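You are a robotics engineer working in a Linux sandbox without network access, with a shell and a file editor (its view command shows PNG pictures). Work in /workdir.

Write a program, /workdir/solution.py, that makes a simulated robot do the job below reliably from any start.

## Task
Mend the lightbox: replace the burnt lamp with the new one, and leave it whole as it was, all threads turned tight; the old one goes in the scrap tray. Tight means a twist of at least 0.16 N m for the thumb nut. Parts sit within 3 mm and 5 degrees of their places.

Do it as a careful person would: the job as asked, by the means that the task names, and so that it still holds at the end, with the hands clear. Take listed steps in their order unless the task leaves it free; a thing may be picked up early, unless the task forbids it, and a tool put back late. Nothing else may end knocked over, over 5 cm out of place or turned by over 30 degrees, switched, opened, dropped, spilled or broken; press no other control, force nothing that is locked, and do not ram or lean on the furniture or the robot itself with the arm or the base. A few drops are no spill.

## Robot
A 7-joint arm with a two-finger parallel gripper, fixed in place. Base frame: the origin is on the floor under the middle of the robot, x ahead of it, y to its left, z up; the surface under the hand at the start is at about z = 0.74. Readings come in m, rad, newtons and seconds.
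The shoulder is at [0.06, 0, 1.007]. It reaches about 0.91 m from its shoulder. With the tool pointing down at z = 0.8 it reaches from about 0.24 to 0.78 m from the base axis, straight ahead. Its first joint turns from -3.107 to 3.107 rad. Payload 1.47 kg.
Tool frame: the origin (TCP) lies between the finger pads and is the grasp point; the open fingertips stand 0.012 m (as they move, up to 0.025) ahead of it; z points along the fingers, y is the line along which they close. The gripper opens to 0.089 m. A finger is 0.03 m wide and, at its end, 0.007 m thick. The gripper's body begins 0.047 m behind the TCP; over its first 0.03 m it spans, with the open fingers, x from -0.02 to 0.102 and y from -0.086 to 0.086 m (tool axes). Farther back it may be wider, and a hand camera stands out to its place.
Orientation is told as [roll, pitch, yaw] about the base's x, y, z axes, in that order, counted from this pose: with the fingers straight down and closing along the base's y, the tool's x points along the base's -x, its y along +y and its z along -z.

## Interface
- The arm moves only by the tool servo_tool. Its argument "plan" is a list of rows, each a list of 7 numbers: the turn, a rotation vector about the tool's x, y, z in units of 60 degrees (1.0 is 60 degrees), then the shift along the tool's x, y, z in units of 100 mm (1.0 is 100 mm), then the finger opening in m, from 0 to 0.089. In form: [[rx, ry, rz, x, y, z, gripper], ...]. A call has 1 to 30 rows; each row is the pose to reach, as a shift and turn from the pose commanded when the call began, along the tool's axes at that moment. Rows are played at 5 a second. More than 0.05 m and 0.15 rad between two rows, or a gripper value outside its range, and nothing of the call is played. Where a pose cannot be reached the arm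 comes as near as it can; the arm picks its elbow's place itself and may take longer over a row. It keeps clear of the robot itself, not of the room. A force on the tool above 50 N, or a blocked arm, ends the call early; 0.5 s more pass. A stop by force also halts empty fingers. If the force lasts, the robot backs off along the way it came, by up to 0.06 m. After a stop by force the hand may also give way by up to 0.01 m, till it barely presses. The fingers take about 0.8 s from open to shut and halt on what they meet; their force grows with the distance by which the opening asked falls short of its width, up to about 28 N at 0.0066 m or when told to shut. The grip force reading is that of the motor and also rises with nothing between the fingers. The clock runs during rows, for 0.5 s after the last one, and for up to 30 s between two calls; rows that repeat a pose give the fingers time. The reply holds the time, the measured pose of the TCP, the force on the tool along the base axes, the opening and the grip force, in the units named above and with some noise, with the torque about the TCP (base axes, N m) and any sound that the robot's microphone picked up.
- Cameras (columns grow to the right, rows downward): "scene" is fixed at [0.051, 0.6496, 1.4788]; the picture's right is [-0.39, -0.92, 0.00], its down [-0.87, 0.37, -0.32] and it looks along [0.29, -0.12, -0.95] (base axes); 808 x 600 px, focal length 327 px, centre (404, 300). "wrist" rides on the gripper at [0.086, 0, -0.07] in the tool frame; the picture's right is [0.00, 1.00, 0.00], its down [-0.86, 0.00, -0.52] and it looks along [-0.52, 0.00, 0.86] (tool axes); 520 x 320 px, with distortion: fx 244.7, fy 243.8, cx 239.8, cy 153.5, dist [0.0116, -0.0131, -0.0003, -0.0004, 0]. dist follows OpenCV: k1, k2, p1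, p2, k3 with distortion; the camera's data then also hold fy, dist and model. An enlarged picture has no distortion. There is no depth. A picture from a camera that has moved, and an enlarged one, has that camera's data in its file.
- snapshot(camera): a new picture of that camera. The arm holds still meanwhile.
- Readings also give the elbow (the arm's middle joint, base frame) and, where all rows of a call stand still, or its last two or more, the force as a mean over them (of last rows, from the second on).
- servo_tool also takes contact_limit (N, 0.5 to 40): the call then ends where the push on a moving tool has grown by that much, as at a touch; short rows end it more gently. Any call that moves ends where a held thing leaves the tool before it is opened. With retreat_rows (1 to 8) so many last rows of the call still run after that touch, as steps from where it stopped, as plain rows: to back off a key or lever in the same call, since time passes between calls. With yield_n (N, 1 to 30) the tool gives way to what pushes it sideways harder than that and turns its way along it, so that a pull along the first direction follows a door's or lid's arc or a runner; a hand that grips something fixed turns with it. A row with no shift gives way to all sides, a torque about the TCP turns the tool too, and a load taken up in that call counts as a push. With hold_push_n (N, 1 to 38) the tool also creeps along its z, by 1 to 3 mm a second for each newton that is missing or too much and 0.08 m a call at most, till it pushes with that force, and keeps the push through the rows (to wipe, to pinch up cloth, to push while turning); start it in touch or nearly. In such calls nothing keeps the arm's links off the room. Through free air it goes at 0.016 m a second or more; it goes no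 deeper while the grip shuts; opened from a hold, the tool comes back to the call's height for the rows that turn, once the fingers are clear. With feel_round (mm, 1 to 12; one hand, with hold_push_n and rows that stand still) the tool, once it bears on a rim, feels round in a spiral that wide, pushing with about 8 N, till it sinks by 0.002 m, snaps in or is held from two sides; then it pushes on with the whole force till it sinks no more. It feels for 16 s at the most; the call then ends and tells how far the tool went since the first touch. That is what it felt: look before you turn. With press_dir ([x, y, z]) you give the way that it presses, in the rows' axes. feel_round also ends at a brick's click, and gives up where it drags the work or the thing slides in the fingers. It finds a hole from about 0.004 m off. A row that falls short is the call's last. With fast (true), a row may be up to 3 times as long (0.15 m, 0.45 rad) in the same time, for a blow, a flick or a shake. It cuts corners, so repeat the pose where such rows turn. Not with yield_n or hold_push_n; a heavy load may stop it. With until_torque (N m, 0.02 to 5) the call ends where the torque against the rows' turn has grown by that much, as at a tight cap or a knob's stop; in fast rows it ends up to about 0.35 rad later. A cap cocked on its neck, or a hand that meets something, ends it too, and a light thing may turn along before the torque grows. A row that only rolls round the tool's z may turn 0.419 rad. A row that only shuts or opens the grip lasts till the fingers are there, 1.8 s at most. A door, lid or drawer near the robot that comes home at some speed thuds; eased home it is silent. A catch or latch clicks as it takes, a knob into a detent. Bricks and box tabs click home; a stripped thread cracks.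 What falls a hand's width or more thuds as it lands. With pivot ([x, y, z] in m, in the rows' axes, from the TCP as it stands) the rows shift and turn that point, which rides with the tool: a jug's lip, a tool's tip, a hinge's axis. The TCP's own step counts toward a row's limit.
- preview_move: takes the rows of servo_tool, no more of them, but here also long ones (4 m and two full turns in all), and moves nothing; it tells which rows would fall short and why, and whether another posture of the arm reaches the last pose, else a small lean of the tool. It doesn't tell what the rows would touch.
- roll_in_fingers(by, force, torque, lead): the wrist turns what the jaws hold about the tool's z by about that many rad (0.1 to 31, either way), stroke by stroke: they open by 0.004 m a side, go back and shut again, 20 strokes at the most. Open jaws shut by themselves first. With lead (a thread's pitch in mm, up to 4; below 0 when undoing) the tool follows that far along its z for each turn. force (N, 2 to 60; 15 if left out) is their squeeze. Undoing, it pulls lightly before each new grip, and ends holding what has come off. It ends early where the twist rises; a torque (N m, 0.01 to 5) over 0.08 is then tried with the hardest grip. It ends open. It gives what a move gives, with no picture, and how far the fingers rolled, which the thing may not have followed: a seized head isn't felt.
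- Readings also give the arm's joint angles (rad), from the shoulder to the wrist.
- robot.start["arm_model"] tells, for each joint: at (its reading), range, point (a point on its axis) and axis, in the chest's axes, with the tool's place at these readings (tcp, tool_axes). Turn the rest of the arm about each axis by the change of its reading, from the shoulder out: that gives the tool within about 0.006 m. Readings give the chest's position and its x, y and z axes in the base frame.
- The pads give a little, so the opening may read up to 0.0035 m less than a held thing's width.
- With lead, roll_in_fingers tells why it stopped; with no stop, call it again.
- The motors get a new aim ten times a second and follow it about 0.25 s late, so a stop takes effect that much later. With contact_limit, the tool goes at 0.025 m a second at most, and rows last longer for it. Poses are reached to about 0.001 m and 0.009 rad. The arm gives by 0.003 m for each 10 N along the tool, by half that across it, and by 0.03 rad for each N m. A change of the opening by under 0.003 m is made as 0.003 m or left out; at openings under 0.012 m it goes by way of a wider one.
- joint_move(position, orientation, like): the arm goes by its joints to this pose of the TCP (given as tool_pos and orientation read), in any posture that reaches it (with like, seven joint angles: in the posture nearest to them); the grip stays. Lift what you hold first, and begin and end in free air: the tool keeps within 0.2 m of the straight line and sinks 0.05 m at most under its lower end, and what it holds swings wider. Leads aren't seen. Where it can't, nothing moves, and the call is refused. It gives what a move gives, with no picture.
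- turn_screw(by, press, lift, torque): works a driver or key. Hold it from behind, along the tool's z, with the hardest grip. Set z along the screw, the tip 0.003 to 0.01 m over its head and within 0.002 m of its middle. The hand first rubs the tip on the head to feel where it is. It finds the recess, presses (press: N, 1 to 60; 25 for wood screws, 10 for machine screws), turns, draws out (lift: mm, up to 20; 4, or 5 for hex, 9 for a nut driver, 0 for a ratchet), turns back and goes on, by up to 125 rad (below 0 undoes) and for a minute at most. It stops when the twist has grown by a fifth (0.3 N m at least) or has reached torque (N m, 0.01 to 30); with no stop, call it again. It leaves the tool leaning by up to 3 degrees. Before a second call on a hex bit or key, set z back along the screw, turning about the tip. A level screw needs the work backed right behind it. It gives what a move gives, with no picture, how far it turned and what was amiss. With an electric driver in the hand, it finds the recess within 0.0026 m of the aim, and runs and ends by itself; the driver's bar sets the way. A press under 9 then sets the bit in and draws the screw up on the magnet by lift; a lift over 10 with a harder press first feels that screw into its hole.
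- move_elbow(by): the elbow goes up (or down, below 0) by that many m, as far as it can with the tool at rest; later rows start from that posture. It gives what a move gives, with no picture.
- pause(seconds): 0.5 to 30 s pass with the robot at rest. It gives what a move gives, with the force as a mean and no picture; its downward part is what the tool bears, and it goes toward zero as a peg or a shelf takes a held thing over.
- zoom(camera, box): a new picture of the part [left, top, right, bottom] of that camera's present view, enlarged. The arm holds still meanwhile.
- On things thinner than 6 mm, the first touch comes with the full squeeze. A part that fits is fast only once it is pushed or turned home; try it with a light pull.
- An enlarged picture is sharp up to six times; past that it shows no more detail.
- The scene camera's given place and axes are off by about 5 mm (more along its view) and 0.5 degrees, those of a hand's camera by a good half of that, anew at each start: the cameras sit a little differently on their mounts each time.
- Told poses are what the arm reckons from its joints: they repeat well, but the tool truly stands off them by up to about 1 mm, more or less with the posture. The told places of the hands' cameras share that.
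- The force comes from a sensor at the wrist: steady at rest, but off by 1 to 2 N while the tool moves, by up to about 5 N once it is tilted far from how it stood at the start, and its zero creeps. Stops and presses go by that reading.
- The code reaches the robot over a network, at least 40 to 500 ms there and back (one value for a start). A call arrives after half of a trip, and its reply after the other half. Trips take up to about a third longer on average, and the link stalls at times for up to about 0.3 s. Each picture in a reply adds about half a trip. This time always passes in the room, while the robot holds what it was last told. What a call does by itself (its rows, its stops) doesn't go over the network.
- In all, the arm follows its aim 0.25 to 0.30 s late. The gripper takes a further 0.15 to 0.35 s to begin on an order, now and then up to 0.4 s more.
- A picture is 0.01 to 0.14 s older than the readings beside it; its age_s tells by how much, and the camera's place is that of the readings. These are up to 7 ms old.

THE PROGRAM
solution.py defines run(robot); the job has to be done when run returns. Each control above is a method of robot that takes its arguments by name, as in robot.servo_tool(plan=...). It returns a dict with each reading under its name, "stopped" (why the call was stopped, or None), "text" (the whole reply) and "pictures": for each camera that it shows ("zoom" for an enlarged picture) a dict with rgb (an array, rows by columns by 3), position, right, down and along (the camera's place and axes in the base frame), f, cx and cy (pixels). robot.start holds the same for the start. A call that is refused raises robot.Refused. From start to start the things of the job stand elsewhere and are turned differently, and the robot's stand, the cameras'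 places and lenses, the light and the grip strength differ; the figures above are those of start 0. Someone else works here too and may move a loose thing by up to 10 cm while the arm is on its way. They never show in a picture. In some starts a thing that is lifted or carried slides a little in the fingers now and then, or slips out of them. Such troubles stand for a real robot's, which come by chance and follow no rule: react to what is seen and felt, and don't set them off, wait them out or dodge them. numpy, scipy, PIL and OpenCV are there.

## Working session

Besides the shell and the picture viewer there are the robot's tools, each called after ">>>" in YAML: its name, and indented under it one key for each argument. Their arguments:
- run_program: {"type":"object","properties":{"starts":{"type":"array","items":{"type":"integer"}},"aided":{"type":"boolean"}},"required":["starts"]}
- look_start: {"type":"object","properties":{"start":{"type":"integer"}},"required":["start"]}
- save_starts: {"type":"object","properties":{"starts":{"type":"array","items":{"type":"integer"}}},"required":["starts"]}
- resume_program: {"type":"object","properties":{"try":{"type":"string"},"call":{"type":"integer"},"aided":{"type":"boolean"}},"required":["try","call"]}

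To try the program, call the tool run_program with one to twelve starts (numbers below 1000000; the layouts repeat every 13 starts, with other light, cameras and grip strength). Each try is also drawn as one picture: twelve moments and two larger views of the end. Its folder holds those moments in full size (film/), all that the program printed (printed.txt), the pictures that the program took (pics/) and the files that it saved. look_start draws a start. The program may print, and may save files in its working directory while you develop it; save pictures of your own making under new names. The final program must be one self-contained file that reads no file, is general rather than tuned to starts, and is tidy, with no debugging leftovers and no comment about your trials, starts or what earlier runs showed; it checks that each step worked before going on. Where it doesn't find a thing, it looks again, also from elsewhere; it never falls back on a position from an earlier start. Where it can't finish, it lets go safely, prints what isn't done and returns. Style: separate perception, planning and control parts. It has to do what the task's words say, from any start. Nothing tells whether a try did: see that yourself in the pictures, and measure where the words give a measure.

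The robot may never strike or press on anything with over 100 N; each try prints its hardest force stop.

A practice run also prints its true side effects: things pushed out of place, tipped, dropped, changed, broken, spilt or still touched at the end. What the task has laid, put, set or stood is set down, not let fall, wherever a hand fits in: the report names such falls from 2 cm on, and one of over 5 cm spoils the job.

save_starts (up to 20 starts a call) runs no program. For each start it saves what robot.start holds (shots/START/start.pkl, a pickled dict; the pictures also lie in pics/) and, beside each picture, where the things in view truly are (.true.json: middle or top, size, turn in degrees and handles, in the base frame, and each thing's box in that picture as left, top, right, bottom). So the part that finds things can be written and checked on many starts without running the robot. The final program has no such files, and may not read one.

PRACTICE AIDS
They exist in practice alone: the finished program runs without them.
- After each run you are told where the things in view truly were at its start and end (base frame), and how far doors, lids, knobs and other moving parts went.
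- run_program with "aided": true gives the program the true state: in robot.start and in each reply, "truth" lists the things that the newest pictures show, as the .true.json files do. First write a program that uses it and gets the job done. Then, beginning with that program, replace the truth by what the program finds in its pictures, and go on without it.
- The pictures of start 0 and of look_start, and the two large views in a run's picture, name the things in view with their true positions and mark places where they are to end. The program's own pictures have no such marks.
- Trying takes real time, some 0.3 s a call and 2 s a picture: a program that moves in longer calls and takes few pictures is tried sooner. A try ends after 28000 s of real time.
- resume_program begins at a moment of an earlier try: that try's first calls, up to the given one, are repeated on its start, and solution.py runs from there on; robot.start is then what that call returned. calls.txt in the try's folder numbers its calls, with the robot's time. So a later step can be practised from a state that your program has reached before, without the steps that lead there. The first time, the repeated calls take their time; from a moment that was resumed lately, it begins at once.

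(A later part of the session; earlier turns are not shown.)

```bash
cd /workdir; cat src/f_job.py
```

```text
# ---------------------------------------------------------------------------------------------
# The job
# ---------------------------------------------------------------------------------------------

LOOK_HEIGHT = 0.125
TIGHT, BARELY_TIGHT = 0.24, 0.2
ON_BY = 0.0035          # how far a part has to be down its studs or pins to count as on them
HEAVIEST_PART = 2.3     # newtons
TRIES = 8


class Job:
    def __init__(self, robot):
        self.robot = robot
        self.world, self.eyes, self.arm = World(), Eyes(robot), Arm(robot)
        shoulder = np.add(robot.start['chest position'], robot.start['arm_model']['point'][1])
        self.plan = Planner(self.world, shoulder)
        self.home = None
        self.box_was_slid = False
        self.free_force = np.zeros(3)

    # Getting about

    def go(self, goal, opening=None):
        arm = self.arm
        arm.follow(self.plan.route(arm.aim, goal, arm.gap, arm.roll), opening)

    def hover(self, goal, opening=None):
        """Goes to the passing height over the goal."""
        self.go(self.plan.passing(goal, min(self.arm.gap, opening or WIDE_OPEN)), opening)

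    def lower_to(self, goal, slow_part, limit, step):
        """Feels its way down to the goal, slowly for the last part; True if it touched something."""
        arm, near = self.arm, raised(goal, slow_part)
        if near[2, 3] < arm.aim[2, 3] and arm.feel_to(near, 5.0, 0.005):
            return True
        return arm.feel_to(goal, limit, step)

    def look_from(self, tool):
        self.hover(tool, None if self.world.held else WIDE_OPEN)
        if not self.world.held:
            self.arm.ease_elbow()
            if self.arm.gap < WIDE_OPEN - 0.003:
                self.arm.rest()
        return self.look()

    def look(self):
        """A view from where the hand is. The grasp on a held part is measured anew in it."""
        world = self.world
        view = self.eyes.hand(self.arm.tool, self.arm.gap)
        self.arm.trim_aim(view.tool)
        if world.held:
            match, place = find_in_hand(view, world.held, view.tool @ world.grasp)
            if match > FAIR_MATCH:
                world.grasp = inverse(view.tool) @ place
            view.cover(view.tool @ world.grasp, world.held.shape.blocks)
        return view

    def easy_heading(self, thing):
        """The heading along the thing that rolls the wrist least."""
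        bearing = self.plan.bearing(thing.place[:3, 3])
        return bearing if thing.round else bearing + wrap(2 * (yaw_of(thing.place) - bearing)) / 2

    # Finding things

    def sweep(self, bearing, lean, radius=0.55):
        """Views of the table from high above, round this bearing."""
        bearings = bearing + np.array([-0.6, -0.2, 0.2, 0.6])
        if self.plan.bearing(self.arm.aim[:3, 3]) > bearing:
            bearings = bearings[::-1]
        views = []
        for each in bearings:
            position = self.plan.point(each, radius, self.world.level + 0.31)
            self.go(self.plan.hand(position, 0, self.plan.outward(position, lean)), 0.02)
            self.arm.ease_elbow()
            views.append(self.eyes.hand(self.arm.tool, self.arm.gap))
        return views

    def survey(self):
        """Finds the lightbox, the tray and the new lamp, and maps the table."""
        world, plan = self.world, self.plan
        match, place = find_far([self.eyes.scene()], world.box, flat(z=world.level), 1.0)
        bearing = plan.bearing((place if match > FAIR_MATCH else self.arm.aim)[:3, 3])
        views = []
        for turn, lean in ((0, 0.68), (0, 0.9), (0.9, 0.68), (-0.9, 0.68), (0, 0.4)):
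            views += self.sweep(bearing + turn, lean)
            around = flat(*plan.point(bearing + turn, 0.6, world.level))
            for thing in (world.box, world.tray, world.lamp):
                if thing.place is None:
                    match, place = find_far(views, thing, around, 0.6)
                    if match > GOOD_MATCH:
                        world.set_place(thing, levelled(place, world.level))
                if thing is world.box and thing.place is not None:
                    self.take_grey(views)
            if len(world.lying()) == 3:
                between = (world.box.place[:3, 3] + world.tray.place[:3, 3]) / 2
                views += self.sweep(plan.bearing(between), 0.35, 0.40)
                world.table = Table(views, world.level, world.lying())
                return
        missing = [thing.name for thing in (world.box, world.tray, world.lamp) if thing.place is None]
        raise NotDone('not found: ' + ', '.join(missing))

    def take_grey(self, views):
        greys = [grey for view in views if (grey := grey_round(view, self.world.box.place)) is not None]
        if greys:
            self.eyes.grey = np.median(greys, 0)
            for view in views:
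                view.grey = self.eyes.grey

    def feel_table(self):
        """Measures the table's height by a light touch on a free spot."""
        world, arm = self.world, self.arm
        spot = self.free_place(world.nuts[0], self.plan.grip_pose(world.nuts[0], 0, 0))
        touching = spot @ flat(z=tip_depth(0.02)) @ FINGERS_DOWN
        self.hover(touching, 0.02)
        touched = self.lower_to(raised(touching, -0.02), 0.04, 2.5, 0.0015)
        level = arm.tool[2, 3] - tip_depth(0.02)
        arm.move(raised(arm.aim, 0.02))
        if touched and abs(level - world.level) < 0.016:
            world.level = level
        for thing in world.lying():
            world.set_place(thing, at_height(thing.place, world.level))

    def calibrate(self):
        """Measures how the hand's camera sits, from views of the lightbox at different headings."""
        world, box = self.world, self.world.box
        spots = carried(box.place, box.footprint(0.005, NUT_SEAT))
        bearing = self.plan.bearing(box.place[:3, 3])
        views, sightings = [], []
        for roll, height in ((-2.2, 0.18), (-0.8, 0.10), (0.8, 0.18), (2.2, 0.10)):
            field = self.eyes.field(WIDE_OPEN, world)
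            view = self.look_from(self.plan.vantage(field, spots, bearing + roll, height, WIDE_OPEN, (0,)))
            match, place = find_near(view, box, 0.02, np.arange(-3, 4) * 0.003, UNSURE_HEIGHT)
            if match > FAIR_MATCH:
                views.append(view)
                sightings.append(place)
        result = calibrate(views, sightings, box.shape, world.level) if len(views) >= 3 else None
        if result is None:
            self.locate(box, spreads=UNSURE_HEIGHT)
            raise Mishap('the views of the lightbox disagree')
        self.eyes.correct(result[0])
        world.set_place(box, result[1])
        self.home = box.place

    def locate(self, thing, heading=None, focus=None, spreads=ON_TABLE):
        """Looks at a thing from close by and notes its place; looks farther afield if it is gone."""
        world = self.world
        misses = 0
        for _ in range(8):
            spots = carried(thing.place, thing.footprint(0.004 + 0.03 * misses, thing.size[2] / 2)
                            if focus is None or misses else focus)
            facing = (self.easy_heading(thing) if heading is None else heading) + (0, 0, 1.2, -1.2)[misses % 4]
            height = (LOOK_HEIGHT if not world.held else 0.10) + 0.04 * misses
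            gap = self.arm.gap if world.held else WIDE_OPEN
            view = self.look_from(self.plan.vantage(self.eyes.field(gap, world), spots, facing, height, gap))
            match, place = self.recognise(view, thing, spreads)
            if match < FAIR_MATCH:
                misses += 1
                if misses == 4:
                    break
                continue
            steady = apart(place, thing.place) < 0.012 and abs(wrap(yaw_of(place) - yaw_of(thing.place))) < 0.1
            world.set_place(thing, levelled(place, world.level))
            if steady and not misses:
                return view
            misses = 0
        raise Mishap(f'the {thing.name} is not to be seen')

    def hide_others(self, view, thing):
        """Leaves out of the view whatever might pass for a nut, if a nut is sought."""
        if thing.round:
            for other in self.world.nuts:
                if other is not thing:
                    view.cover(other.place, other.shape.blocks)

    def recognise(self, view, thing, spreads):
        self.hide_others(view, thing)
        near = find_near(view, thing, 0.012, spreads=spreads)
        if near[0] > GOOD_MATCH:
            return near
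        return max(near, find_near(view, thing, 0.15, spreads=spreads), key=lambda match: match[0])

    def search(self, part):
        """The pose of a part that may have fallen anywhere near its last place, from views of two sides."""
        world, field = self.world, self.eyes.field(WIDE_OPEN, self.world)
        part.place = levelled(part.place, world.level)
        matches = []
        for reach, height in ((0.06, 0.16), (0.20, 0.26)):
            spots = carried(part.place, part.footprint(0.7 * reach, 0.02))
            views = []
            for turn in (-0.7, 0.7):
                heading = self.easy_heading(part) + turn
                views.append(self.look_from(self.plan.vantage(field, spots, heading, height, WIDE_OPEN, (0, turn))))
                self.hide_others(views[-1], part)
            matches.append(find_astray(views, part, reach))
            if matches[-1][0] > GOOD_MATCH:
                break
        match, place = max(matches, key=lambda match: match[0])
        if match < FAIR_MATCH:
            raise Mishap(f'the {part.name} is not to be seen')
        return place

    def free_place(self, thing, hold):
        """A free place for the thing that, if possible, leaves room for the long parts still to come off."""
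        world, spoken_for = self.world, []
        for other in (world.face, world.frame):
            if other.seated:
                other = copy.copy(other)
                other.place = self.plan.free_place(other, self.plan.grip_pose(other, 0, other.shift), spoken_for)
                if other.place is not None:
                    spoken_for.append(other)
        for others in (spoken_for, []):
            place = self.plan.free_place(thing, hold, others)
            if place is not None:
                return place
        raise NotDone(f'there is no free place for the {thing.name}')

    # Taking and laying down

    def reach_down(self, thing, tool, opening):
        """Brings the open fingers down round a thing and shuts them on it; gives how far off they are."""
        arm = self.arm
        self.hover(tool, opening)
        self.free_force = arm.load[0]
        if self.lower_to(tool, thing.size[2], 3.0, 0.003) and arm.tool[2, 3] - tool[2, 3] > 0.002:
            arm.feel_to(tool, 5.0, 0.002)
        fingertips = carried(inverse(thing.place) @ arm.tool, finger_points(thing.size[1]))[:, 2].min()
        if fingertips > thing.size[2] - 0.004:
            raise Mishap(f'the fingers met something beside the {thing.name}')
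        if not arm.shut_on(thing):
            arm.set_opening(opening)
            raise Mishap(f'the fingers did not get the {thing.name}')
        off = inverse(tool) @ arm.tool
        return pose(off[:3, 3] * [1, 0, 1], turn_of(off) * [0, 1, 0])

    def take(self, part, tool, opening, grasp=None):
        """Grips a part and lifts it clear."""
        off = self.reach_down(part, tool, opening)
        self.lift(part, inverse(off) @ (inverse(tool) @ part.place if grasp is None else grasp))

    def lift(self, part, grasp):
        """Lifts the gripped part off its seat or the table, and makes sure that nothing comes along."""
        world, arm = self.world, self.arm
        world.held, world.grasp = part, grasp
        start, seated = arm.aim, part.seated
        world.set_seated(part, False)
        arm.move(raised(start, 0.008 + (part.entry if seated else 0.004)), 0.006)
        if self.free_force[2] - arm.load[0][2] > HEAVIEST_PART:
            arm.move(start, 0.004)
            world.set_seated(part, seated)
            self.let_go(part.place)
            raise Mishap(f'something came up with the {part.name}')

    def let_go(self, place):
        """Opens the fingers a little round the held part, which now lies at this place, and draws back."""
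        world, arm = self.world, self.arm
        part, world.held = world.held, None
        part.place = place
        arm.set_opening(max(arm.gap, part.size[1]) + 0.007)
        arm.move(raised(arm.aim, part.size[2] + 0.008), 0.01)

    def set_down(self, place):
        """Sets the held part down at this place; a light press levels it if it has pivoted in the fingers."""
        world, arm = self.world, self.arm
        self.hover(place @ inverse(world.grasp))
        self.look()
        tool = place @ inverse(world.grasp)
        self.hover(tool)
        if not self.lower_to(raised(tool, -0.012), 0.025, 4.0, 0.0015) or arm.tool[2, 3] - tool[2, 3] > 0.010:
            arm.move(raised(arm.aim, 0.02))
            world.held.place = place
            world.table.rule_out(world.held)
            raise Mishap(f'the {world.held.name} found no level footing')
        self.let_go(place)

    def park(self):
        """Lays the held part on a free place of the table."""
        self.set_down(self.free_place(self.world.held, inverse(self.world.grasp)))

    def fetch(self, part, goal):
        """Takes a loose part so that it can be brought to the goal, laying it nearer first if need be."""
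        for _ in range(3):
            self.locate(part)
            if part is not self.world.face and goal is not None and not part.round:
                options = [self.plan.upright_grasp(part, goal @ flat(yaw=turn)) for turn in (0, np.pi)]
                grasp = min((each for each in options if each), default=None,
                            key=lambda each: abs(self.plan.roll_and_lean(each[0])[0]))
            else:
                grasp = self.plan.upright_grasp(part, goal)
            if grasp:
                return self.take(part, *grasp)
            grasp = self.plan.leaning_grasp(part, 0.002)
            if grasp is None:
                raise NotDone(f'the {part.name} is out of reach')
            self.take(part, *grasp)
            self.look()
            self.park()
        raise Mishap(f'the {part.name} could not be brought within reach')

    def recover(self, part):
        """Finds a part again after a mishap. One that lies neither in its seat nor flat is picked up."""
        world = self.world
        if part.seated and self.sits_right(part):
            return
        world.set_seated(part, False)
        place, seat = self.search(part), world.box.place @ part.seat
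        part.place = levelled(place, place[2, 3])
        if part.round and apart(place, seat) < 0.004:
            part.place = seat
            world.set_seated(part, True)
        elif abs(place[2, 3] - world.level) < 0.003 and tilt_of(place) < 0.05:
            part.place = levelled(place, world.level)
        else:
            part.place = part.place @ pose(turn=(0, -np.arcsin(place[2, 0]), 0))
            grasp = self.plan.upright_grasp(part) or self.plan.leaning_grasp(part, 0.003)
            if grasp is None:
                raise NotDone(f'the {part.name} has fallen out of reach')
            self.take(part, *grasp)

    # The lightbox

    def slide_box(self, near, workable):
        """Slides the lightbox over the table, holding it by its uppermost wide part."""
        world, arm, box = self.world, self.arm, self.world.box
        goal = self.plan.box_place(near, workable)
        handle = Thing(box.name, box.shape, (0.240, 0.048, FACE_SEAT), LAMP_SEAT + 0.003)
        for cover in (world.face, world.frame):
            if cover.seated:
                handle.size[1:], handle.grip = (cover.size[1], cover.seat[2, 3] + cover.size[2]), cover.seat[2, 3]
        handle.place = box.place
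        tool, opening, grasp = self.plan.slide_grasp(handle, goal)
        self.reach_down(handle, tool, opening)
        self.box_was_slid = True
        way = [raised(blend(box.place, goal, part) @ inverse(grasp), 0.002)
               for part in np.linspace(0, 1, 4 + int(apart(box.place, goal) / 0.008
                                                     + abs(wrap(yaw_of(goal) - yaw_of(box.place))) / 0.04))]
        try:
            arm.follow(way + [goal @ inverse(grasp)])
        finally:
            world.set_place(box, levelled(arm.tool @ grasp, world.level))
        arm.set_opening(opening)
        arm.move(raised(arm.aim, 0.03), 0.01)

    def ready_box(self, heading=None):
        """Finds the lightbox and, where the hand cannot work on it as it stands, slides it nearer."""
        self.locate(self.world.box, heading)
        for _ in range(2):
            if not self.plan.box_is_workable():
                self.slide_box(self.world.box.place, workable=True)
                self.locate(self.world.box, heading)

    def put_box_back(self):
        box = self.world.box
        for _ in range(2):
            self.locate(box)
            if self.box_was_slid and (apart(box.place, self.home) > 0.008
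                                      or abs(wrap(yaw_of(box.place) - yaw_of(self.home))) > 0.06):
                self.slide_box(self.home, workable=False)
            else:
                return

    def over_nut(self, nut, roll, rise=0.0):
        return self.plan.hand(nut.place[:3, 3] + (nut.grip + tip_depth(nut.size[1]) + rise) * UP, roll)

    def unscrew(self, nut):
        """Turns a nut off its stud and lifts it."""
        arm = self.arm
        self.ready_box()
        self.reach_down(nut, self.over_nut(nut, 0.0), nut.size[1] + NUT_PLAY)
        arm.twist(-0.8, 0.6)
        self.go_round_nut(nut, STROKE / 2, 0.0)
        top = self.over_nut(nut, 0.0, THREAD_LENGTH + 0.0005)[2, 3]
        for count in range(1, 25):
            arm.stroke(nut, 1, min(STROKE_LEAD, top - arm.aim[2, 3]))
            if count * STROKE_LEAD > 0.9 * THREAD_LENGTH and arm.pull(0.002) < 1.0:
                break
        else:
            raise Mishap('the nut did not come off')
        if not arm.shut_on(nut):
            raise Mishap('the fingers lost the nut')
        self.lift(nut, flat(z=arm.tool[2, 3] - nut.place[2, 3] - THREAD_LENGTH) @ FINGERS_DOWN)

    def go_round_nut(self, nut, roll, rise):
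        """Opens the fingers and rolls the hand round the nut between them, which stands `rise` above its seat."""
        arm = self.arm
        arm.set_opening(nut.size[1] + NUT_PLAY)
        start = arm.roll + wrap(self.plan.roll_and_lean(arm.aim)[0] - arm.roll)
        way = [self.over_nut(nut, each, rise) for each in np.linspace(start, roll, 2 + int(abs(roll - start) / 0.12))]
        arm.follow(straight(arm.aim, way[0], 0.003) + way[1:])

    def remove(self, part):
        """Takes a part off the lightbox, or picks it up again where it has fallen, and lays it aside."""
        world = self.world
        if part.seated and part.round:
            self.unscrew(part)
        elif part.seated:
            self.ready_box()
            grasp = self.plan.upright_grasp(part)
            if grasp is None:
                raise Mishap(f'the {part.name} is out of reach')
            self.take(part, *grasp)
        elif world.held is not part:
            self.fetch(part, None)
        if part is world.burnt:
            self.scrap()
        else:
            self.park()

    def scrap(self):
        """Lays the held lamp in the tray and checks that it lies there."""
        world, tray, lamp = self.world, self.world.tray, self.world.held
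        self.locate(tray)
        turn = self.easy_heading(tray) - yaw_of(tray.place) - yaw_of(inverse(world.grasp))
        self.set_down(tray.place @ flat(z=TRAY_FLOOR, yaw=np.pi * round(turn / np.pi)))
        match, place = find_near(self.locate(tray), lamp, 0.02, spreads=UNSURE_HEIGHT)
        if match < FAIR_MATCH or tray.distance(carried(place, lamp.footprint(0.002))).max() > 0:
            raise Mishap(f'the {lamp.name} does not lie in the tray')

    def seat_of(self, part):
        """Where the held part is to sit, turned the way that suits the wrist if it has no right way round."""
        world = self.world
        seat = world.box.place @ part.seat
        if part is world.face:
            return seat
        turns = np.arange(-np.pi, np.pi, 0.1) if part.round else (0, np.pi)
        return min((seat @ flat(yaw=turn) for turn in turns),
                   key=lambda place: abs(self.plan.roll_and_lean(place @ inverse(world.grasp))[0]))

    def insert(self, part):
        """Lowers the held part onto its pins or studs."""
        world = self.world
        rest = THREAD_LENGTH if part.round else 0.0
        focus = lattice(0.03, 0.03, NUT_SEAT, 3, 3) + [part.seat[0, 3], 0, 0] if part.round else None
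        for _ in range(3):
            self.locate(world.box, yaw_of(self.seat_of(part) @ inverse(world.grasp)), focus)
            if not self.plan.box_is_workable():
                raise Mishap('the lightbox has been moved out of easy reach')
            if self.slide_on(raised(self.seat_of(part), rest) @ inverse(world.grasp), part.entry - rest):
                part.place = levelled(self.arm.tool @ world.grasp, world.level + part.seat[2, 3])
                world.set_seated(part, True)
                return
        raise Mishap(f'the {part.name} does not go on')

    def slide_on(self, tool, depth):
        """Feels the held part onto its studs and `depth` down them, to about this pose. True if it went on."""
        arm = self.arm

        def sunk():
            return tool[2, 3] + depth - arm.tool[2, 3]

        self.hover(tool)
        arm.square_up(arm.aim)
        self.lower_to(raised(tool, depth - 0.005), 0.012, 2.5, 0.0015)
        for inner, outer in ((0.0, 0.0028), (0.0, 0.0015), (0.0028, 0.004)):
            if -0.007 < sunk() < ON_BY:
                arm.wiggle(inner, outer)
        for _ in range(3):
            if sunk() >= ON_BY:
                touched = self.lower_to(raised(tool, -0.005), 0.008, 4.0, 0.0015)
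                if not touched:
                    break
                if sunk() > depth - 0.002:
                    return True
                arm.wiggle(0.0, 0.001)
        arm.move(at_height(arm.aim, max(arm.aim[2, 3], tool[2, 3] + depth) + 0.008), 0.004)
        return False

    def install(self, part):
        """Puts a part in its place on the lightbox and checks that it sits there."""
        world = self.world
        if part.seated or world.held:
            self.remove(part)
        if not self.plan.box_is_workable():
            self.ready_box()
        self.fetch(part, None if part.round else world.box.place @ part.seat)
        self.insert(part)
        if part.round:
            world.held = None
            self.screw_on(part)
        else:
            self.let_go(part.place)
        if not self.sits_right(part):
            raise Mishap(f'the {part.name} does not sit right')

    def screw_on(self, nut):
        """Runs the nut between the fingers down its thread and tightens it."""
        arm = self.arm
        self.go_round_nut(nut, -STROKE / 2, THREAD_LENGTH)
        for _ in range(int(THREAD_LENGTH / STROKE_LEAD) - 1):
            if not arm.stroke(nut, -1, -STROKE_LEAD, until_torque=0.3):
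                break
        for torque in [TIGHT] * 6 + [BARELY_TIGHT] * 2:
            self.go_round_nut(nut, 1.2, 0.0005)
            if arm.twist(3.0, torque):
                arm.set_opening(nut.size[1] + NUT_PLAY)
                arm.move(raised(arm.aim, 0.02), 0.01)
                return
        raise Mishap('the nut does not get tight')

    def sits_right(self, part):
        view = self.locate(self.world.box)
        match, place = best_match([view], part.shape, [part.place], NEAR_SEAT)
        return match > FAIR_MATCH and norm(place[:3, 3] - part.place[:3, 3]) < 0.003

    # The whole

    def attempt(self, step, *parts):
        """Runs a step. After a mishap it finds the step's part again and runs the step anew."""
        world, arm = self.world, self.arm
        for count in range(TRIES):
            try:
                if count and parts and not world.held:
                    self.recover(*parts)
                return step(*parts)
            except (Mishap, self.robot.Refused) as mishap:
                print(f'Mishap: {mishap}')
                trouble = str(mishap)
            if world.held and not arm.loaded:
                world.held.place, world.held = arm.tool @ world.grasp, None
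            if not world.held and arm.opening == 0:
                arm.set_opening(min(WIDE_OPEN, arm.gap + 0.01))
        raise NotDone(trouble)

    def steps(self):
        world = self.world
        first, second = world.nuts
        return [('find the things', self.survey), ('feel the table', self.feel_table),
                ('measure the lightbox', self.calibrate),
                ('take off the first nut', self.remove, first), ('take off the second nut', self.remove, second),
                ('take off the frame', self.remove, world.frame), ('take off the face', self.remove, world.face),
                ('lay the burnt lamp in the tray', self.remove, world.burnt),
                ('put in the new lamp', self.install, world.lamp), ('put on the face', self.install, world.face),
                ('put on the frame', self.install, world.frame),
                ('tighten the first nut', self.install, first), ('tighten the second nut', self.install, second),
                ('put the lightbox back', self.put_box_back)]

    def withdraw(self):
        """Lays down what the hand still holds and takes the hand away."""
        world, arm = self.world, self.arm
        if world.held:
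            self.attempt(self.park)
        position = arm.aim[:3, 3]
        self.go(self.plan.hand(self.plan.point(self.plan.bearing(position), 0.45, world.level + 0.26), 0), WIDE_OPEN)

    def run(self):
        steps = self.steps()
        try:
            while steps:
                self.attempt(*steps[0][1:])
                steps.pop(0)
            print('The lightbox is mended.')
        except NotDone as trouble:
            print(f'Not done ({trouble}): ' + '; '.join(step[0] for step in steps))
        try:
            self.withdraw()
        except (Mishap, NotDone, self.robot.Refused) as trouble:
            print(f'The hand could not be taken clear: {trouble}')


def run(robot):
    Job(robot).run()
```

```bash
cd /workdir; cat dev/dbg.py dev/mock.py dev/mk.sh dev/ed.py dev/lg.py dev/as0.py; ls; ls tries 2>/dev/null | tail -15
```

```text
# ---- development harness (not part of the final program) ----
import pickle, time, traceback
np.set_printoptions(precision=4, suppress=True, linewidth=200)
LOG = open('log.txt', 'w')
REC = []
def log(*a): LOG.write(' '.join(map(str, a)) + '\n'); LOG.flush()
def show(P): return '(%.4f %.4f %.4f y%.2f t%.2f)' % (*P[:3, 3], np.degrees(yaw_of(P)), np.degrees(tilt_of(P)))
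class Spy:
    def __init__(s, robot): s._r = robot; s.start = robot.start; s.Refused = robot.Refused; s.n = 0; s.truth = None; s.t = 0
    def __getattr__(s, name):
        def call(**kw):
            s.n += 1
            r = getattr(s._r, name)(**kw)
            if name in ('snapshot', 'zoom'):
                s.truth = r.get('truth'); log('#%d snap' % s.n)
                if s.truth: log('    T', '; '.join('%s %.3f %.3f %.3f %d %d' % (t['name'][:6], *t['centre'], t['yaw'], t.get('tilt', 0)) for t in s.truth if 'centre' in t and not any(k in t['name'] for k in ('mailer',))))
            elif 'tool_pos' in r:
                s.t = r['t']
                extra = [x for x in r['text'].split('\n') if x.split(':')[0] not in ('t','tool_pos','orientation','ft_force','moment','finger_gap','finger_force','joint angles','elbow','chest position','chest axes',"joints allow a turn about the tool's z of",'mean force')]
                o = {k: v for k, v in kw.items() if k != 'plan'}
                log('#%d' % s.n, name[:5], len(kw.get('plan', [])), o or '', 't', r['t'], r['tool_pos'], r['orientation'], 'F', r.get('mean force', r['ft_force']), 'M', r['moment'], 'g', r['finger_gap'], r['finger_force'], 'q3,7', r['joint angles'][2], r['joint angles'][6], extra or '')
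            return r
        return call
def trace(cls, name, after=None):
    f = getattr(cls, name)
    def g(self, *a, **k):
        log('>', name, [x.name if isinstance(x, Thing) else show(x) if isinstance(x, np.ndarray) and x.shape == (4, 4) else '' for x in a])
        try: r = f(self, *a, **k)
        except Mishap as e: log('!!', name, e); raise
        if after: after(self, r, *a)
        return r
    setattr(cls, name, g)
def spy_fn(name):
    f = globals()[name]
    def g(*a, **k):
        t0 = time.time(); r = f(*a, **k)
        log('   =', name, a[1].name, a[2] if name == 'find_near' else '', round(float(r[0]), 2), show(r[1]), '%.1fs' % (time.time() - t0),
            ('d ' + str(np.round(1e3 * np.r_[(inverse(a[2]) @ r[1])[:3, 3], turn_of(inverse(a[2]) @ r[1])], 1))) if name == 'find_in_hand' else '')
        for v in ([] if name == 'find_far' else a[0] if name == 'find_astray' else [a[0]]):
            v = copy.copy(v); v.rgb = np.uint8(v.rgb); v.open = v.open.copy()
            REC.append(dict(fn=name, n=SPY.n, view=v.__dict__, thing=a[1].name, shape=a[1].shape.__dict__, size=a[1].size, prior=a[1].place, args=a[2:], result=r))
        return r
    globals()[name] = g
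for n in ('find_near', 'find_far', 'find_in_hand', 'find_astray'): spy_fn(n)
for n in 'survey feel_table locate reach_down lift let_go set_down park fetch slide_box unscrew remove insert slide_on install screw_on sits_right recover search scrap put_box_back withdraw'.split():
    if hasattr(Job, n): trace(Job, n)
trace(Arm, 'wiggle')
trace(Job, 'calibrate', lambda s, r: log('   calib', np.round(1e3 * np.r_[s.eyes.correction[:3, 3], turn_of(s.eyes.correction)], 1), show(s.world.box.place), 'level', s.world.level))
trace(Arm, 'square_up', lambda s, r, goal: log('   settled', np.round(1e3 * np.r_[(inverse(goal) @ s.tool)[:3, 3], turn_of(inverse(goal) @ s.tool)], 1)))
_bm = best_match
def best_match(views, shape, guesses, spreads, **o):
    r = _bm(views, shape, guesses, spreads, **o)
    if spreads not in (ON_TABLE, UNSURE_HEIGHT, ASKEW): log('   = ' + {HELD_FAST: 'fast', SLID_IN_HAND: 'slid'}.get(spreads, 'check'), round(float(r[0]), 2), np.round(1e3 * np.r_[(inverse(guesses[0]) @ r[1])[:3, 3], turn_of(inverse(guesses[0]) @ r[1])], 1))
    return r
trace(Job, 'look', lambda s, v: log('   aimerr', np.round(1e3 * np.r_[(inverse(s.arm.aim) @ v.tool)[:3, 3], turn_of(inverse(s.arm.aim) @ v.tool)], 1)))
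def run(robot):
    global SPY
    SPY = Spy(robot); job = Job(SPY); t0 = time.time()
    global print
    _p = print; seen = []
    def print(*a):
        log('PRINT', *a)
        if a not in seen: seen.append(a); _p(*a)
    try: job.run()
    except Exception: print(traceback.format_exc()[-900:])
    print('calls', SPY.n, 'sim', SPY.t, 'real', round(time.time() - t0))
    pickle.dump(dict(rec=REC, table=job.world.table and {k: np.float16(v) for k, v in job.world.table.__dict__.items() if k != 'points'}, corr=job.eyes.correction, mount=job.eyes.mount, grey=job.eyes.grey), open('rec.pkl', 'wb'))
"""Runs solution.py (with harness) against a kinematic mock with perfect perception."""
import sys,os,pickle,glob,json,numpy as np
os.makedirs('/tmp/mock',exist_ok=True); os.chdir('/tmp/mock')
src=open('/workdir/solution.py').read(); main,_,har=src.partition('# ---- development harness')
LAY={0:((.442,.549,-14),(.673,.468,-91),(.225,.518,90),(.39,.801,11)),1:((.631,.099,-20),(.845,.035,-155),(.455,.278,45),(.781,.422,-60)),
2:((.712,.123,-5),(.64,-.059,149),(.49,.243,45),(.878,.316,-41)),3:((.643,.233,-81),(.722,.03,-154),(.384,.349,45),None),
4:((.709,.06,0),(.886,-.097,68),(.525,.207,45),(.868,.271,-41)),5:((.698,.063,19),(.838,-.027,-120),(.561,.243,45),None),
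6:((.553,.182,-34),(.75,.223,-81),(.455,.419,45),None),7:((.728,-.108,-63),(.909,-.006,22),(.557,.096,33),None),
8:((.318,.603,17),(.378,.408,-14),(.068,.531,79),(.246,.822,-7)),9:((.749,.144,-46),(.895,-.066,28),(.561,.243,45),(.986,.262,-49)),
10:((.644,-.085,-29),(.718,.078,79),(.607,.207,37),None),11:((.637,.187,-65),(.527,.045,33),(.384,.349,45),(.753,.41,-54)),12:((.632,.003,-25),(.715,.206,-45),(.525,.278,45),(.842,.375,-49))}
def go(S):
    G={}; exec(compile(main,'solution.py','exec'),G); g=type('g',(),{k:staticmethod(v) if callable(v) and not isinstance(v,type) else v for k,v in G.items() if not k.startswith('__')})
    flat,inv=G['flat'],np.linalg.inv; Rot=G['Rotation']
    st=pickle.load(open(f'/workdir/shots/{S}/start.pkl','rb')); st.pop('truth',None)
    P=lambda t:flat(t[0],t[1],0.74,np.radians(t[2]))
    truth=dict(zip(['lightbox','new lamp','scrap tray'],map(P,LAY[S][:3])))
    G['find_far']=lambda views,thing,around,reach:(0.9,truth[thing.name])
    G['find_near']=lambda view,thing,reach,heights=0,spreads=0:(0.9,thing.place)
    G['find_in_hand']=lambda view,part,e:(0.9,e)
    G['find_astray']=lambda views,thing,reach:(0.9,thing.place@flat(z=0.02))
    G['calibrate']=lambda v,s,sh,l:(np.eye(4),s[0])
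    G['best_match']=lambda v,sh,gs,sp,**o:(0.9,gs[0])
    T=G['Table']; init=T.__init__
    def tinit(self,views,level,things,*a):
        init(self,[],level,things,*a)
        recs=[f for f in sorted(glob.glob('/workdir/runs/*/rec.pkl')) if int(f.split('start')[1].split('/')[0])%13==S]
        for f in recs[::-1]:
            t=pickle.load(open(f,'rb'))['table']
            if t: self.__dict__.update({k:np.float32(v) for k,v in t.items()}); return
        self.bare=np.full(self.bare.shape,1.0); self.tall=np.full(self.bare.shape,1.0)
    T.__init__=tinit
    J=G['Job']; ji=J.__init__
    def jinit(self,r): ji(self,r); R.job=self
    J.__init__=jinit
    class Robot:
        class Refused(Exception): pass
        start=st
        def __init__(s): s.T=G['tool_pose'](st); s.gap=0.0887; s.t=0; s.mount=inv(s.T)@G['View'](st['pictures']['wrist'],np.eye(4)).told; s.roll=-st['joint angles'][6]; s.minspare=1; s.maxroll=0
        def reply(s,stopped=None):
            e=Rot.from_matrix(s.T[:3,:3]@np.diag([-1,1,-1])).as_euler('xyz')
            return dict(stopped=stopped,text="row's line" if stopped=='touch' else '',t=round(s.t,1),tool_pos=s.T[:3,3].round(4).tolist(),orientation=e.round(4).tolist(),ft_force=[0,0,0],moment=[0,0,0],finger_gap=s.gap,finger_force=0,**{'joint angles':[0,0,0,0,0,0,round(-s.roll,2)]})
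        def support(s,T):
            w=s.job.world
            if not w.held: return T[2,3]-G['tip_depth'](s.gap)-0.74
            p=T@w.grasp; seat=w.box.place@w.held.seat
            if G['apart'](p,seat)<0.003: return p[2,3]-seat[2,3]-(0.006 if w.held.round else 0)
            return p[2,3]-0.74-(0.004 if G['apart'](p,w.tray.place)<0.03 else 0)
        def servo_tool(s,plan,contact_limit=None,until_torque=None,**o):
            assert 1<=len(plan)<=30; T0=s.T; prev=T0; s.t+=0.7
            for r in plan:
                T=T0@G['pose'](np.array(r[3:6])*0.1,np.array(r[:3])*np.pi/3); d=inv(prev)@T; tv=G['turn_of'](d)
                roll_only=np.linalg.norm(tv[:2])<0.01 and np.linalg.norm(d[:3,3])<0.002
                assert np.linalg.norm(d[:3,3])<=0.05 and np.linalg.norm(tv)<=(0.419 if roll_only else 0.15) and 0<=r[6]<=0.089,(d,r)
                prev=s.T=T; s.t+=0.2; pl=s.job.plan
                s.roll+=G['wrap'](pl.roll_and_lean(T)[0]-s.roll); s.maxroll=max(s.maxroll,abs(s.roll)*(s.t>10)); s.minspare=min(s.minspare,pl.spare_reach(T)); pl.spare_reach(T)<0.003 and G.get("log",print)("SHORT",round(pl.spare_reach(T),3),T[:3,3].round(3))
                if contact_limit and s.support(T)<0: return s.reply("touch")
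                if s.job.world.held and s.job.arm.loaded and os.environ.get('SLIP') and np.random.rand()<float(os.environ['SLIP']): s.gap=0; return s.reply('left the tool')
                if r[6]>0: s.gap=r[6]
                elif not s.job.arm.loaded:
                    f=sys._getframe()
                    while f and f.f_code.co_name!='shut_on': f=f.f_back
                    s.gap=f.f_locals['thing'].size[1] if f else 0.026
            return s.reply()
        def roll_in_fingers(s,by,**o):
            s.T=s.T@flat(yaw=min(by,0.5)); s.gap=0.039; s.roll-=min(by,0.5); return s.reply('the twist at the wrist rose to the torque asked for' if by>0 else None)
        def move_elbow(s,by): return s.reply()
        def snapshot(s,camera):
            p=dict(st['pictures'][camera]); c=s.T@s.mount
            if camera=='wrist': p.update(position=c[:3,3],right=c[:3,0],down=c[:3,1],along=c[:3,2])
            return dict(pictures={camera:p})
    R=Robot()
    if har: exec(compile('\n'*main.count('\n')+'#'+har,'solution.py','exec'),G)
    print('== layout',S); G['run'](R); print('   min spare %.3f max roll %.2f'%(R.minspare,R.maxroll),'slid' if R.job.box_was_slid else '')
    if har: os.replace('log.txt',f'log{S}.txt')
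for S in map(int,sys.argv[1:]): go(S)
#!/bin/bash
cat /workdir/src/[a-z]_*.py > /workdir/solution.py
[ "$1" != final ] && cat /workdir/dev/dbg.py >> /workdir/solution.py
python -c "compile(open('/workdir/solution.py').read(),'s','exec')"; wc -l /workdir/solution.py
import sys
def sub(f,old,new):
    p='/workdir/src/'+f; s=open(p).read()
    assert s.count(old)==1,(f,s.count(old),old[:60])
    open(p,'w').write(s.replace(old,new))
def between(f,a,b,new):
    p='/workdir/src/'+f; s=open(p).read()
    assert s.count(a)==1,(f,s.count(a),a); i=s.index(a); j=s.index(b,i+len(a))
    open(p,'w').write(s[:i]+new+s[j:])
A,B,C,D,E_,F='a_basics.py b_models.py c_perception.py d_planning.py e_control.py f_job.py'.split()
"""lg.py RUN FROM TO [v]: compact log between call numbers; v also lists moves."""
import sys,re,glob
d=glob.glob('/workdir/runs/%s'%sys.argv[1].replace('_','_start'))[0]; a,b=int(sys.argv[2]),int(sys.argv[3]); v=len(sys.argv)>4
n=0; last={}
for l in open(d+'/log.txt'):
    l=l.rstrip(); m=re.match(r'#(\d+)',l)
    if m: n=int(m[1])
    if l.startswith('    T '):
        items=[x.strip() for x in l[6:].split(';')]; cur=set(items)
        new=[x for x in items if x not in last]; last.update({x:1 for x in items})
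        if a<=n<=b and new: print(n,'T','; '.join(new).replace(' 0.',' .'))
        continue
    if not a<=n<=b or 'aimerr' in l or l.startswith('> look') or l.startswith('> square') or 'snap' in l or l.startswith('PRINT'): continue
    if m:
        if v:
            k=re.match(r'#\d+ (\w+) (\d+) (\{.*\})? ?t \S+ (\[.*?\]) (\[.*?\]) F (\[.*?\]) M (\[.*?\]) g (\S+) \S+ q3,7 \S+ (\S+) ?(.*)',l)
            print(n,k[1][0]+k[2],re.sub(r"[{}' ]|contact_limi|until_",'',k[3] or ''),k[4].replace(' ','').replace('0.','.'),'F'+k[6].replace(' ',''),'M'+k[7].replace(' ','').replace('0.','.'),k[8],re.sub(r': the force on.*','',k[10])[:90])
        continue
    l=re.sub(r'\s+',' ',l).replace("'","").replace(', ]',']').replace(' 0.',' .').replace('(0.','(.')
    if l.startswith(' = find_in_hand'): continue
    print(n,re.sub(r' \S+s ?$','',l))
exec(open('/workdir/dev/err.py').read().split("if __name__")[0])
import time
def world_at(d,n,R):
    w=World(); T=truths(d); last={}; nuts=[]
    for k in sorted(T):
        if k>n: break
        for name,v in T[k]:
            if name=='thumb ':
                if v[2]<0.75: nuts=[u for u in nuts if norm(u[:2]-v[:2])>0.02]+[v]
            else: last[name]=v
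    w.level=0.7408
    P=lambda v,h: flat(v[0],v[1],v[2]-h/2+0.0008,np.radians(v[3]))
    w.box.place=P(last['lightb'],0.056); w.tray.place=P(last['scrap '],0.025)
    for p in w.parts[:4]:
        v=last.get(KEY[p.name])
        seated=v is None or (norm(v[:2]-last['lightb'][:2])<0.004 and v[4]<3)
        w.set_seated(p,seated); p.place=w.box.place@p.seat if seated else P(v,p.size[2])
    for p,v in zip(w.nuts,nuts[-2:]): w.set_seated(p,False); p.place=P(v,0.014)
    return w,last
if __name__=='__main__':
  ims=[]
  for a in sys.argv[1:]:
    d,*ns=a.split(':'); d='/workdir/runs/'+d.replace('_','_start'); R=loadrec(d); ns=list(map(int,ns))
    rs=[r for r in R['rec'] if r['fn']=='find_astray' and r['n'] in ns]
    w,last=world_at(d,ns[-1],R); part=next(p for p in w.parts if p.name==rs[0]['thing']); w.set_seated(part,False); part.place=rs[0]['prior']
    views=[r['view'] for r in rs]; t=time.time(); m,P=find_astray(views,part,0.15,w)
    print(a,part.name,len(views),'%.2f'%m,carried(P,[0,0,part.size[2]/2]),'yaw %.0f roll %.0f pitch %.0f'%(np.degrees(yaw_of(P)),np.degrees(np.arctan2(P[2,1],P[2,2])),np.degrees(np.arcsin(P[2,0]))),'true',last[KEY[part.name]],'%.0fs'%(time.time()-t))
    ims+=[overlay(v,[(part.whole,P)],1.3) for v in views[:2]]
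  sheet(ims,2)
dev
pics
runs
shots
solution.py
src
start0
```

```bash
cd /workdir; ls runs | tail -15; python dev/lg.py 023_13 185 215 v | head -70; grep -n "left the tool\|leaves\|left" runs/023_start*/log.txt | sed 's/.*q3,7//' | sort | uniq -c | sort -rn | head -20
```

```text
020_start0
021_start8
022_start0
023_start13
023_start14
023_start15
023_start16
023_start17
023_start18
023_start19
023_start20
023_start21
023_start22
023_start23
023_start24
185 s5  [.2257,.5257,.8064] F[-0.1,-0.25,0.04] M[.0,-.02,.02] 0.0252 
185 > locate [scrap tray]
186 s10  [.2256,.5384,.8657] F[-0.09,-0.01,0.06] M[.02,-.01,.03] 0.0884 
187 T burnt  .226 .519 .754 90 0
187  = find_near scrap tray .012 .87 (.2255 .5173 .7408 y89.64 t0.01)
187  = find_near burnt lamp .02 .99 (.2258 .5190 .7462 y-90.26 t0.03)
187 > install [new lamp]
187 > fetch [new lamp, (.4410 .5101 .7450 y165.74 t0.00)]
187 > locate [new lamp]
188 s23  [.6721,.4459,.8642] F[0.04,0.72,0.46] M[-.11,-.04,-.01] 0.0884 
189  = find_near new lamp .012 .93 (.6734 .4674 .7412 y88.66 t0.01)
189 > reach_down [new lamp, (.6734 .4679 .7716 y88.66 t25.78)]
190 s11  [.6731,.4673,.8383] F[0.0,0.38,0.23] M[-.07,-.03,.01] 0.0336 
191 s10 t:5.0 [.6732,.4672,.7906] F[-0.1,0.4,0.4] M[-.07,-.02,.01] 0.0336 
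192 s7 t:3.0 [.6732,.4677,.7713] F[0.0,0.6,0.1] M[-.09,.0,.03] 0.0336 
193 s2  [.6732,.4675,.771] F[0.04,0.53,0.22] M[-.06,.0,.03] 0.0181 
193 > lift [new lamp, (-0.0131 .0000 .0270 y0.00 t25.73)]
194 s4  [.6734,.4674,.7825] F[0.03,0.28,-0.29] M[-.05,.01,.03] 0.0181 
195 T new la .673 .468 .762 -91 0
195  = fast .0 [-0.1 -0.1 .1 . -0. .3]
195  = slid .97 [ .6 -0.2 -2.6 -0.3 -37.5 1.5]
195 > park []
195 > set_down [(.1310 .4901 .7410 y90.00 t0.00)]
196 s28  [.608,.4695,.8456] F[-0.1,0.3,0.1] M[-.05,.0,.02] 0.0 ['stopped in row 7: the held thing left the tool; the commanded pose is now the measured o
196 !! set_down it slipped out of the
196 !! park it slipped out of the
196 !! fetch it slipped out of the
196 !! install it slipped out of the
197 s2  [.6084,.4697,.8454] F[0.03,0.38,0.13] M[-.04,.02,.03] 0.0101 
197 > recover [new lamp]
197 > search [new lamp]
198 s13  [.6404,.4394,.9013] F[-0.25,0.72,0.33] M[-.13,-.03,-.02] 0.0884 
199 T new la .638 .467 .749 -83 90
200 s18  [.5477,.4753,.9005] F[-0.19,0.02,0.07] M[.0,-.01,.03] 0.0884 
201  = find_astray new lamp .81 (.6383 .4674 .7394 y96.92 t0.08)
201 > install [new lamp]
201 > fetch [new lamp, (.4410 .5101 .7450 y165.74 t0.00)]
201 > locate [new lamp]
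202 s11  [.6406,.4473,.8664] F[0.01,0.74,0.43] M[-.08,-.01,.0] 0.0884 
203  = find_near new lamp .012 .76 (.6364 .4674 .7408 y97.28 t0.01)
203 > reach_down [new lamp, (.6362 .4688 .7708 y97.28 t17.19)]
204 s10  [.6361,.4685,.8378] F[0.0,0.1,0.21] M[-.01,.0,.03] 0.034 
205 s10 t:5.0 [.6359,.4678,.7908] F[0.0,0.0,0.2] M[.01,-.01,.02] 0.034 
206 s7 t:3.0 [.636,.4679,.7704] F[-0.2,0.0,0.1] M[.02,-.04,.02] 0.034 
207 s2  [.636,.4678,.7703] F[-0.07,0.07,0.18] M[.0,-.03,.03] 0.0 
208 s2  [.636,.4678,.7703] F[-0.08,0.05,0.19] M[.0,-.02,.02] 0.034 
208 !! reach_down the fingers did not get the new lamp
208 !! fetch the fingers did not get the new lamp
208 !! install the fingers did not get the new lamp
208 > recover [new lamp]
208 > search [new lamp]
209 s15  [.6362,.4669,.9007] F[-0.18,0.6,0.42] M[-.07,-.01,.0] 0.0888 
210 T new la .652 .369 .749 -83 90
211 s19  [.5764,.461,.9006] F[-0.1,-0.07,0.09] M[.0,-.03,.03] 0.0888 
212  = find_astray new lamp .4 (.6467 .4116 .7410 y96.76 t3.34)
213 s19  [.6358,.4668,1.0013] F[-0.02,0.76,0.35] M[-.1,-.01,-.01] 0.0888 
215 s18  [.5019,.4688,1.0014] F[-0.05,-0.01,0.13] M[.03,.0,.02] 0.0888 
      1 runs/023_start22/log.txt:268:PRINT Mishap: the arm was stopped: stopped in row 5: the held thing left the tool; the commanded pose is now the measured one
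      1 runs/023_start22/log.txt:267:!! remove the arm was stopped: stopped in row 5: the held thing left the tool; the commanded pose is now the measured one
      1 runs/023_start22/log.txt:266:!! lift the arm was stopped: stopped in row 5: the held thing left the tool; the commanded pose is now the measured one
      1 runs/023_start18/log.txt:431:PRINT Mishap: the arm was stopped: stopped in row 4: the held thing left the tool; the commanded pose is now the measured one
      1 runs/023_start18/log.txt:430:!! install the arm was stopped: stopped in row 4: the held thing left the tool; the commanded pose is now the measured one
      1 runs/023_start18/log.txt:429:!! insert the arm was stopped: stopped in row 4: the held thing left the tool; the commanded pose is now the measured one
      1 runs/023_start18/log.txt:428:!! locate the arm was stopped: stopped in row 4: the held thing left the tool; the commanded pose is now the measured one
      1  0.506 -0.92 ['stopped in row 7: the held thing left the tool; the commanded pose is now the measured one']
      1  0.182 0.592 ['stopped in row 5: the held thing left the tool; the commanded pose is now the measured one']
      1  0.017 0.878 ['stopped in row 5: the held thing left the tool; the commanded pose is now the measured one']
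      1  0.014 -0.096 ['stopped in row 14: the held thing left the tool; the commanded pose is now the measured one']
      1  -0.246 -0.349 ['stopped in row 4: the held thing left the tool; the commanded pose is now the measured one']
      1  -0.049 0.846 ['stopped in row 4: the held thing left the tool; the commanded pose is now the measured one']
      1  -0.017 0.681 ['stopped in row 6: the held thing left the tool; the commanded pose is now the measured one']
```

```bash
cd /workdir; python dev/lg.py 023_15 225 250 v | head -50; cat dev/v2.py; ls runs/023_start15 runs/023_start15/film
```

```text
225 T lightb .635 .101 .768 -5 0; new la .636 .101 .754 176 0; sign f .635 .102 .765 -5 0
225  = find_near lightbox .012 .92 (.6355 .1020 .7414 y175.50 t0.08)
225  = check .94 [-0.2 -0.1 1. -0.6 .8 .4]
225 > install [face frame]
225 > fetch [face frame, (.6355 .1020 .7749 y175.50 t0.00)]
225 > locate [face frame]
226 s16  [.4397,.0615,.8652] F[-0.21,-0.3,0.12] M[.03,.03,.0] 0.0883 
227  = find_near face frame .012 .81 (.4153 .0932 .7404 y130.13 t0.03)
227 > reach_down [face frame, (.4243 .0825 .7644 y-49.87 t0.00)]
228 s9  [.4242,.0835,.8289] F[0.03,-0.29,0.0] M[.03,.0,.0] 0.0716 
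229 s11 t:5.0 [.4235,.083,.7741] F[0.1,-0.5,0.0] M[.05,.02,.0] 0.0716 
230 s4 t:3.0 [.424,.0831,.7642] F[-0.5,-0.3,0.1] M[.03,-.07,.0] 0.0716 
231 s2  [.424,.0831,.7644] F[-0.14,-0.29,0.42] M[-.01,-.03,.0] 0.0561 
231 > lift [face frame, (-0.0133 .0000 .0235 y180.00 t0.00)]
232 s4  [.424,.0832,.7762] F[-0.12,-0.27,-0.55] M[.01,-.01,-.01] 0.0561 
232 > insert [face frame]
232 > locate [lightbox, ]
233 s25  [.5474,.0944,.8346] F[0.3,-0.2,-0.1] M[.02,.03,.0] 0.0 ['stopped in row 14: the held thing left the tool; the commanded pose is now the measured 
233 !! locate it slipped out of the
233 !! insert it slipped out of the
233 !! install it slipped out of the
234 s2  [.5473,.0942,.8343] F[-0.09,-0.3,0.01] M[.02,-.02,-.01] 0.0099 
234 > recover [face frame]
234 > search [face frame]
235 s12  [.5901,.0176,.9015] F[0.0,-0.34,0.09] M[.03,.01,.0] 0.0887 
236 T face f .521 .073 .763 -24 45
237 s17  [.5298,.1653,.9004] F[-0.03,-0.27,0.01] M[.02,.02,-.01] 0.0887 
238  = find_astray face frame .34 (.5543 .1180 .7686 y139.95 t5.49)
239 s17  [.6444,.0434,1.0013] F[-0.07,-0.3,-0.04] M[.04,.01,.0] 0.0887 
241 s22  [.5622,.2165,1.0004] F[0.06,-0.18,0.03] M[.02,.02,.0] 0.0887 
242  = find_astray face frame .39 (.4969 .2034 .7442 y-133.30 t4.80)
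242 !! search the face frame is not to be seen
242 !! recover the face frame is not to be seen
242 > recover [face frame]
242 > search [face frame]
243 s22  [.5906,.0176,.9008] F[0.08,-0.36,-0.08] M[.04,-.02,.0] 0.0887 
245 s17  [.53,.1656,.9005] F[0.0,-0.27,0.02] M[.02,.0,.0] 0.0887 
246  = find_astray face frame .35 (.5531 .1178 .7686 y139.90 t6.04)
247 s17  [.644,.0433,1.0011] F[-0.07,-0.34,0.21] M[.01,.0,-.01] 0.0887 
249 s22  [.563,.2154,1.0007] F[0.05,-0.27,0.08] M[.05,.03,.01] 0.0887 
250  = find_astray face frame .42 (.4956 .2048 .7519 y-127.49 t3.28)
250 !! search the face frame is not to be seen
250 !! recover the face frame is not to be seen
250 > recover [face frame]
250 > search [face frame]
"""v2.py SCALE RUN:CALL[:fn] ... : plain recorded views"""
exec(open('/workdir/dev/core.py').read())
ims=[]; k=float(sys.argv[1]); cache={}
for a in sys.argv[2:]:
    d,n=a.split(':')[:2]; d='/workdir/runs/'+d.replace('_','_start')
    if d not in cache: cache[d]=loadrec(d)
    seen=[]
    for r in cache[d]['rec']:
        if r['n']==int(n) and not any(np.array_equal(r['view'].told,s) for s in seen):
            seen.append(r['view'].told); ims.append(cv2.resize(np.uint8(r['view'].rgb),None,fx=k,fy=k,interpolation=cv2.INTER_CUBIC))
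sheet(ims,2)
runs/023_start15:
calls.txt
film
film.png
log.txt
pics
printed.txt
rec.pkl
solution.py

runs/023_start15/film:
00_0s.png
01_30s.png
02_85s.png
03_115s.png
04_142s.png
05_182s.png
06_266s.png
07_333s.png
08_416s.png
09_521s.png
10_722s.png
11_836s.png
```

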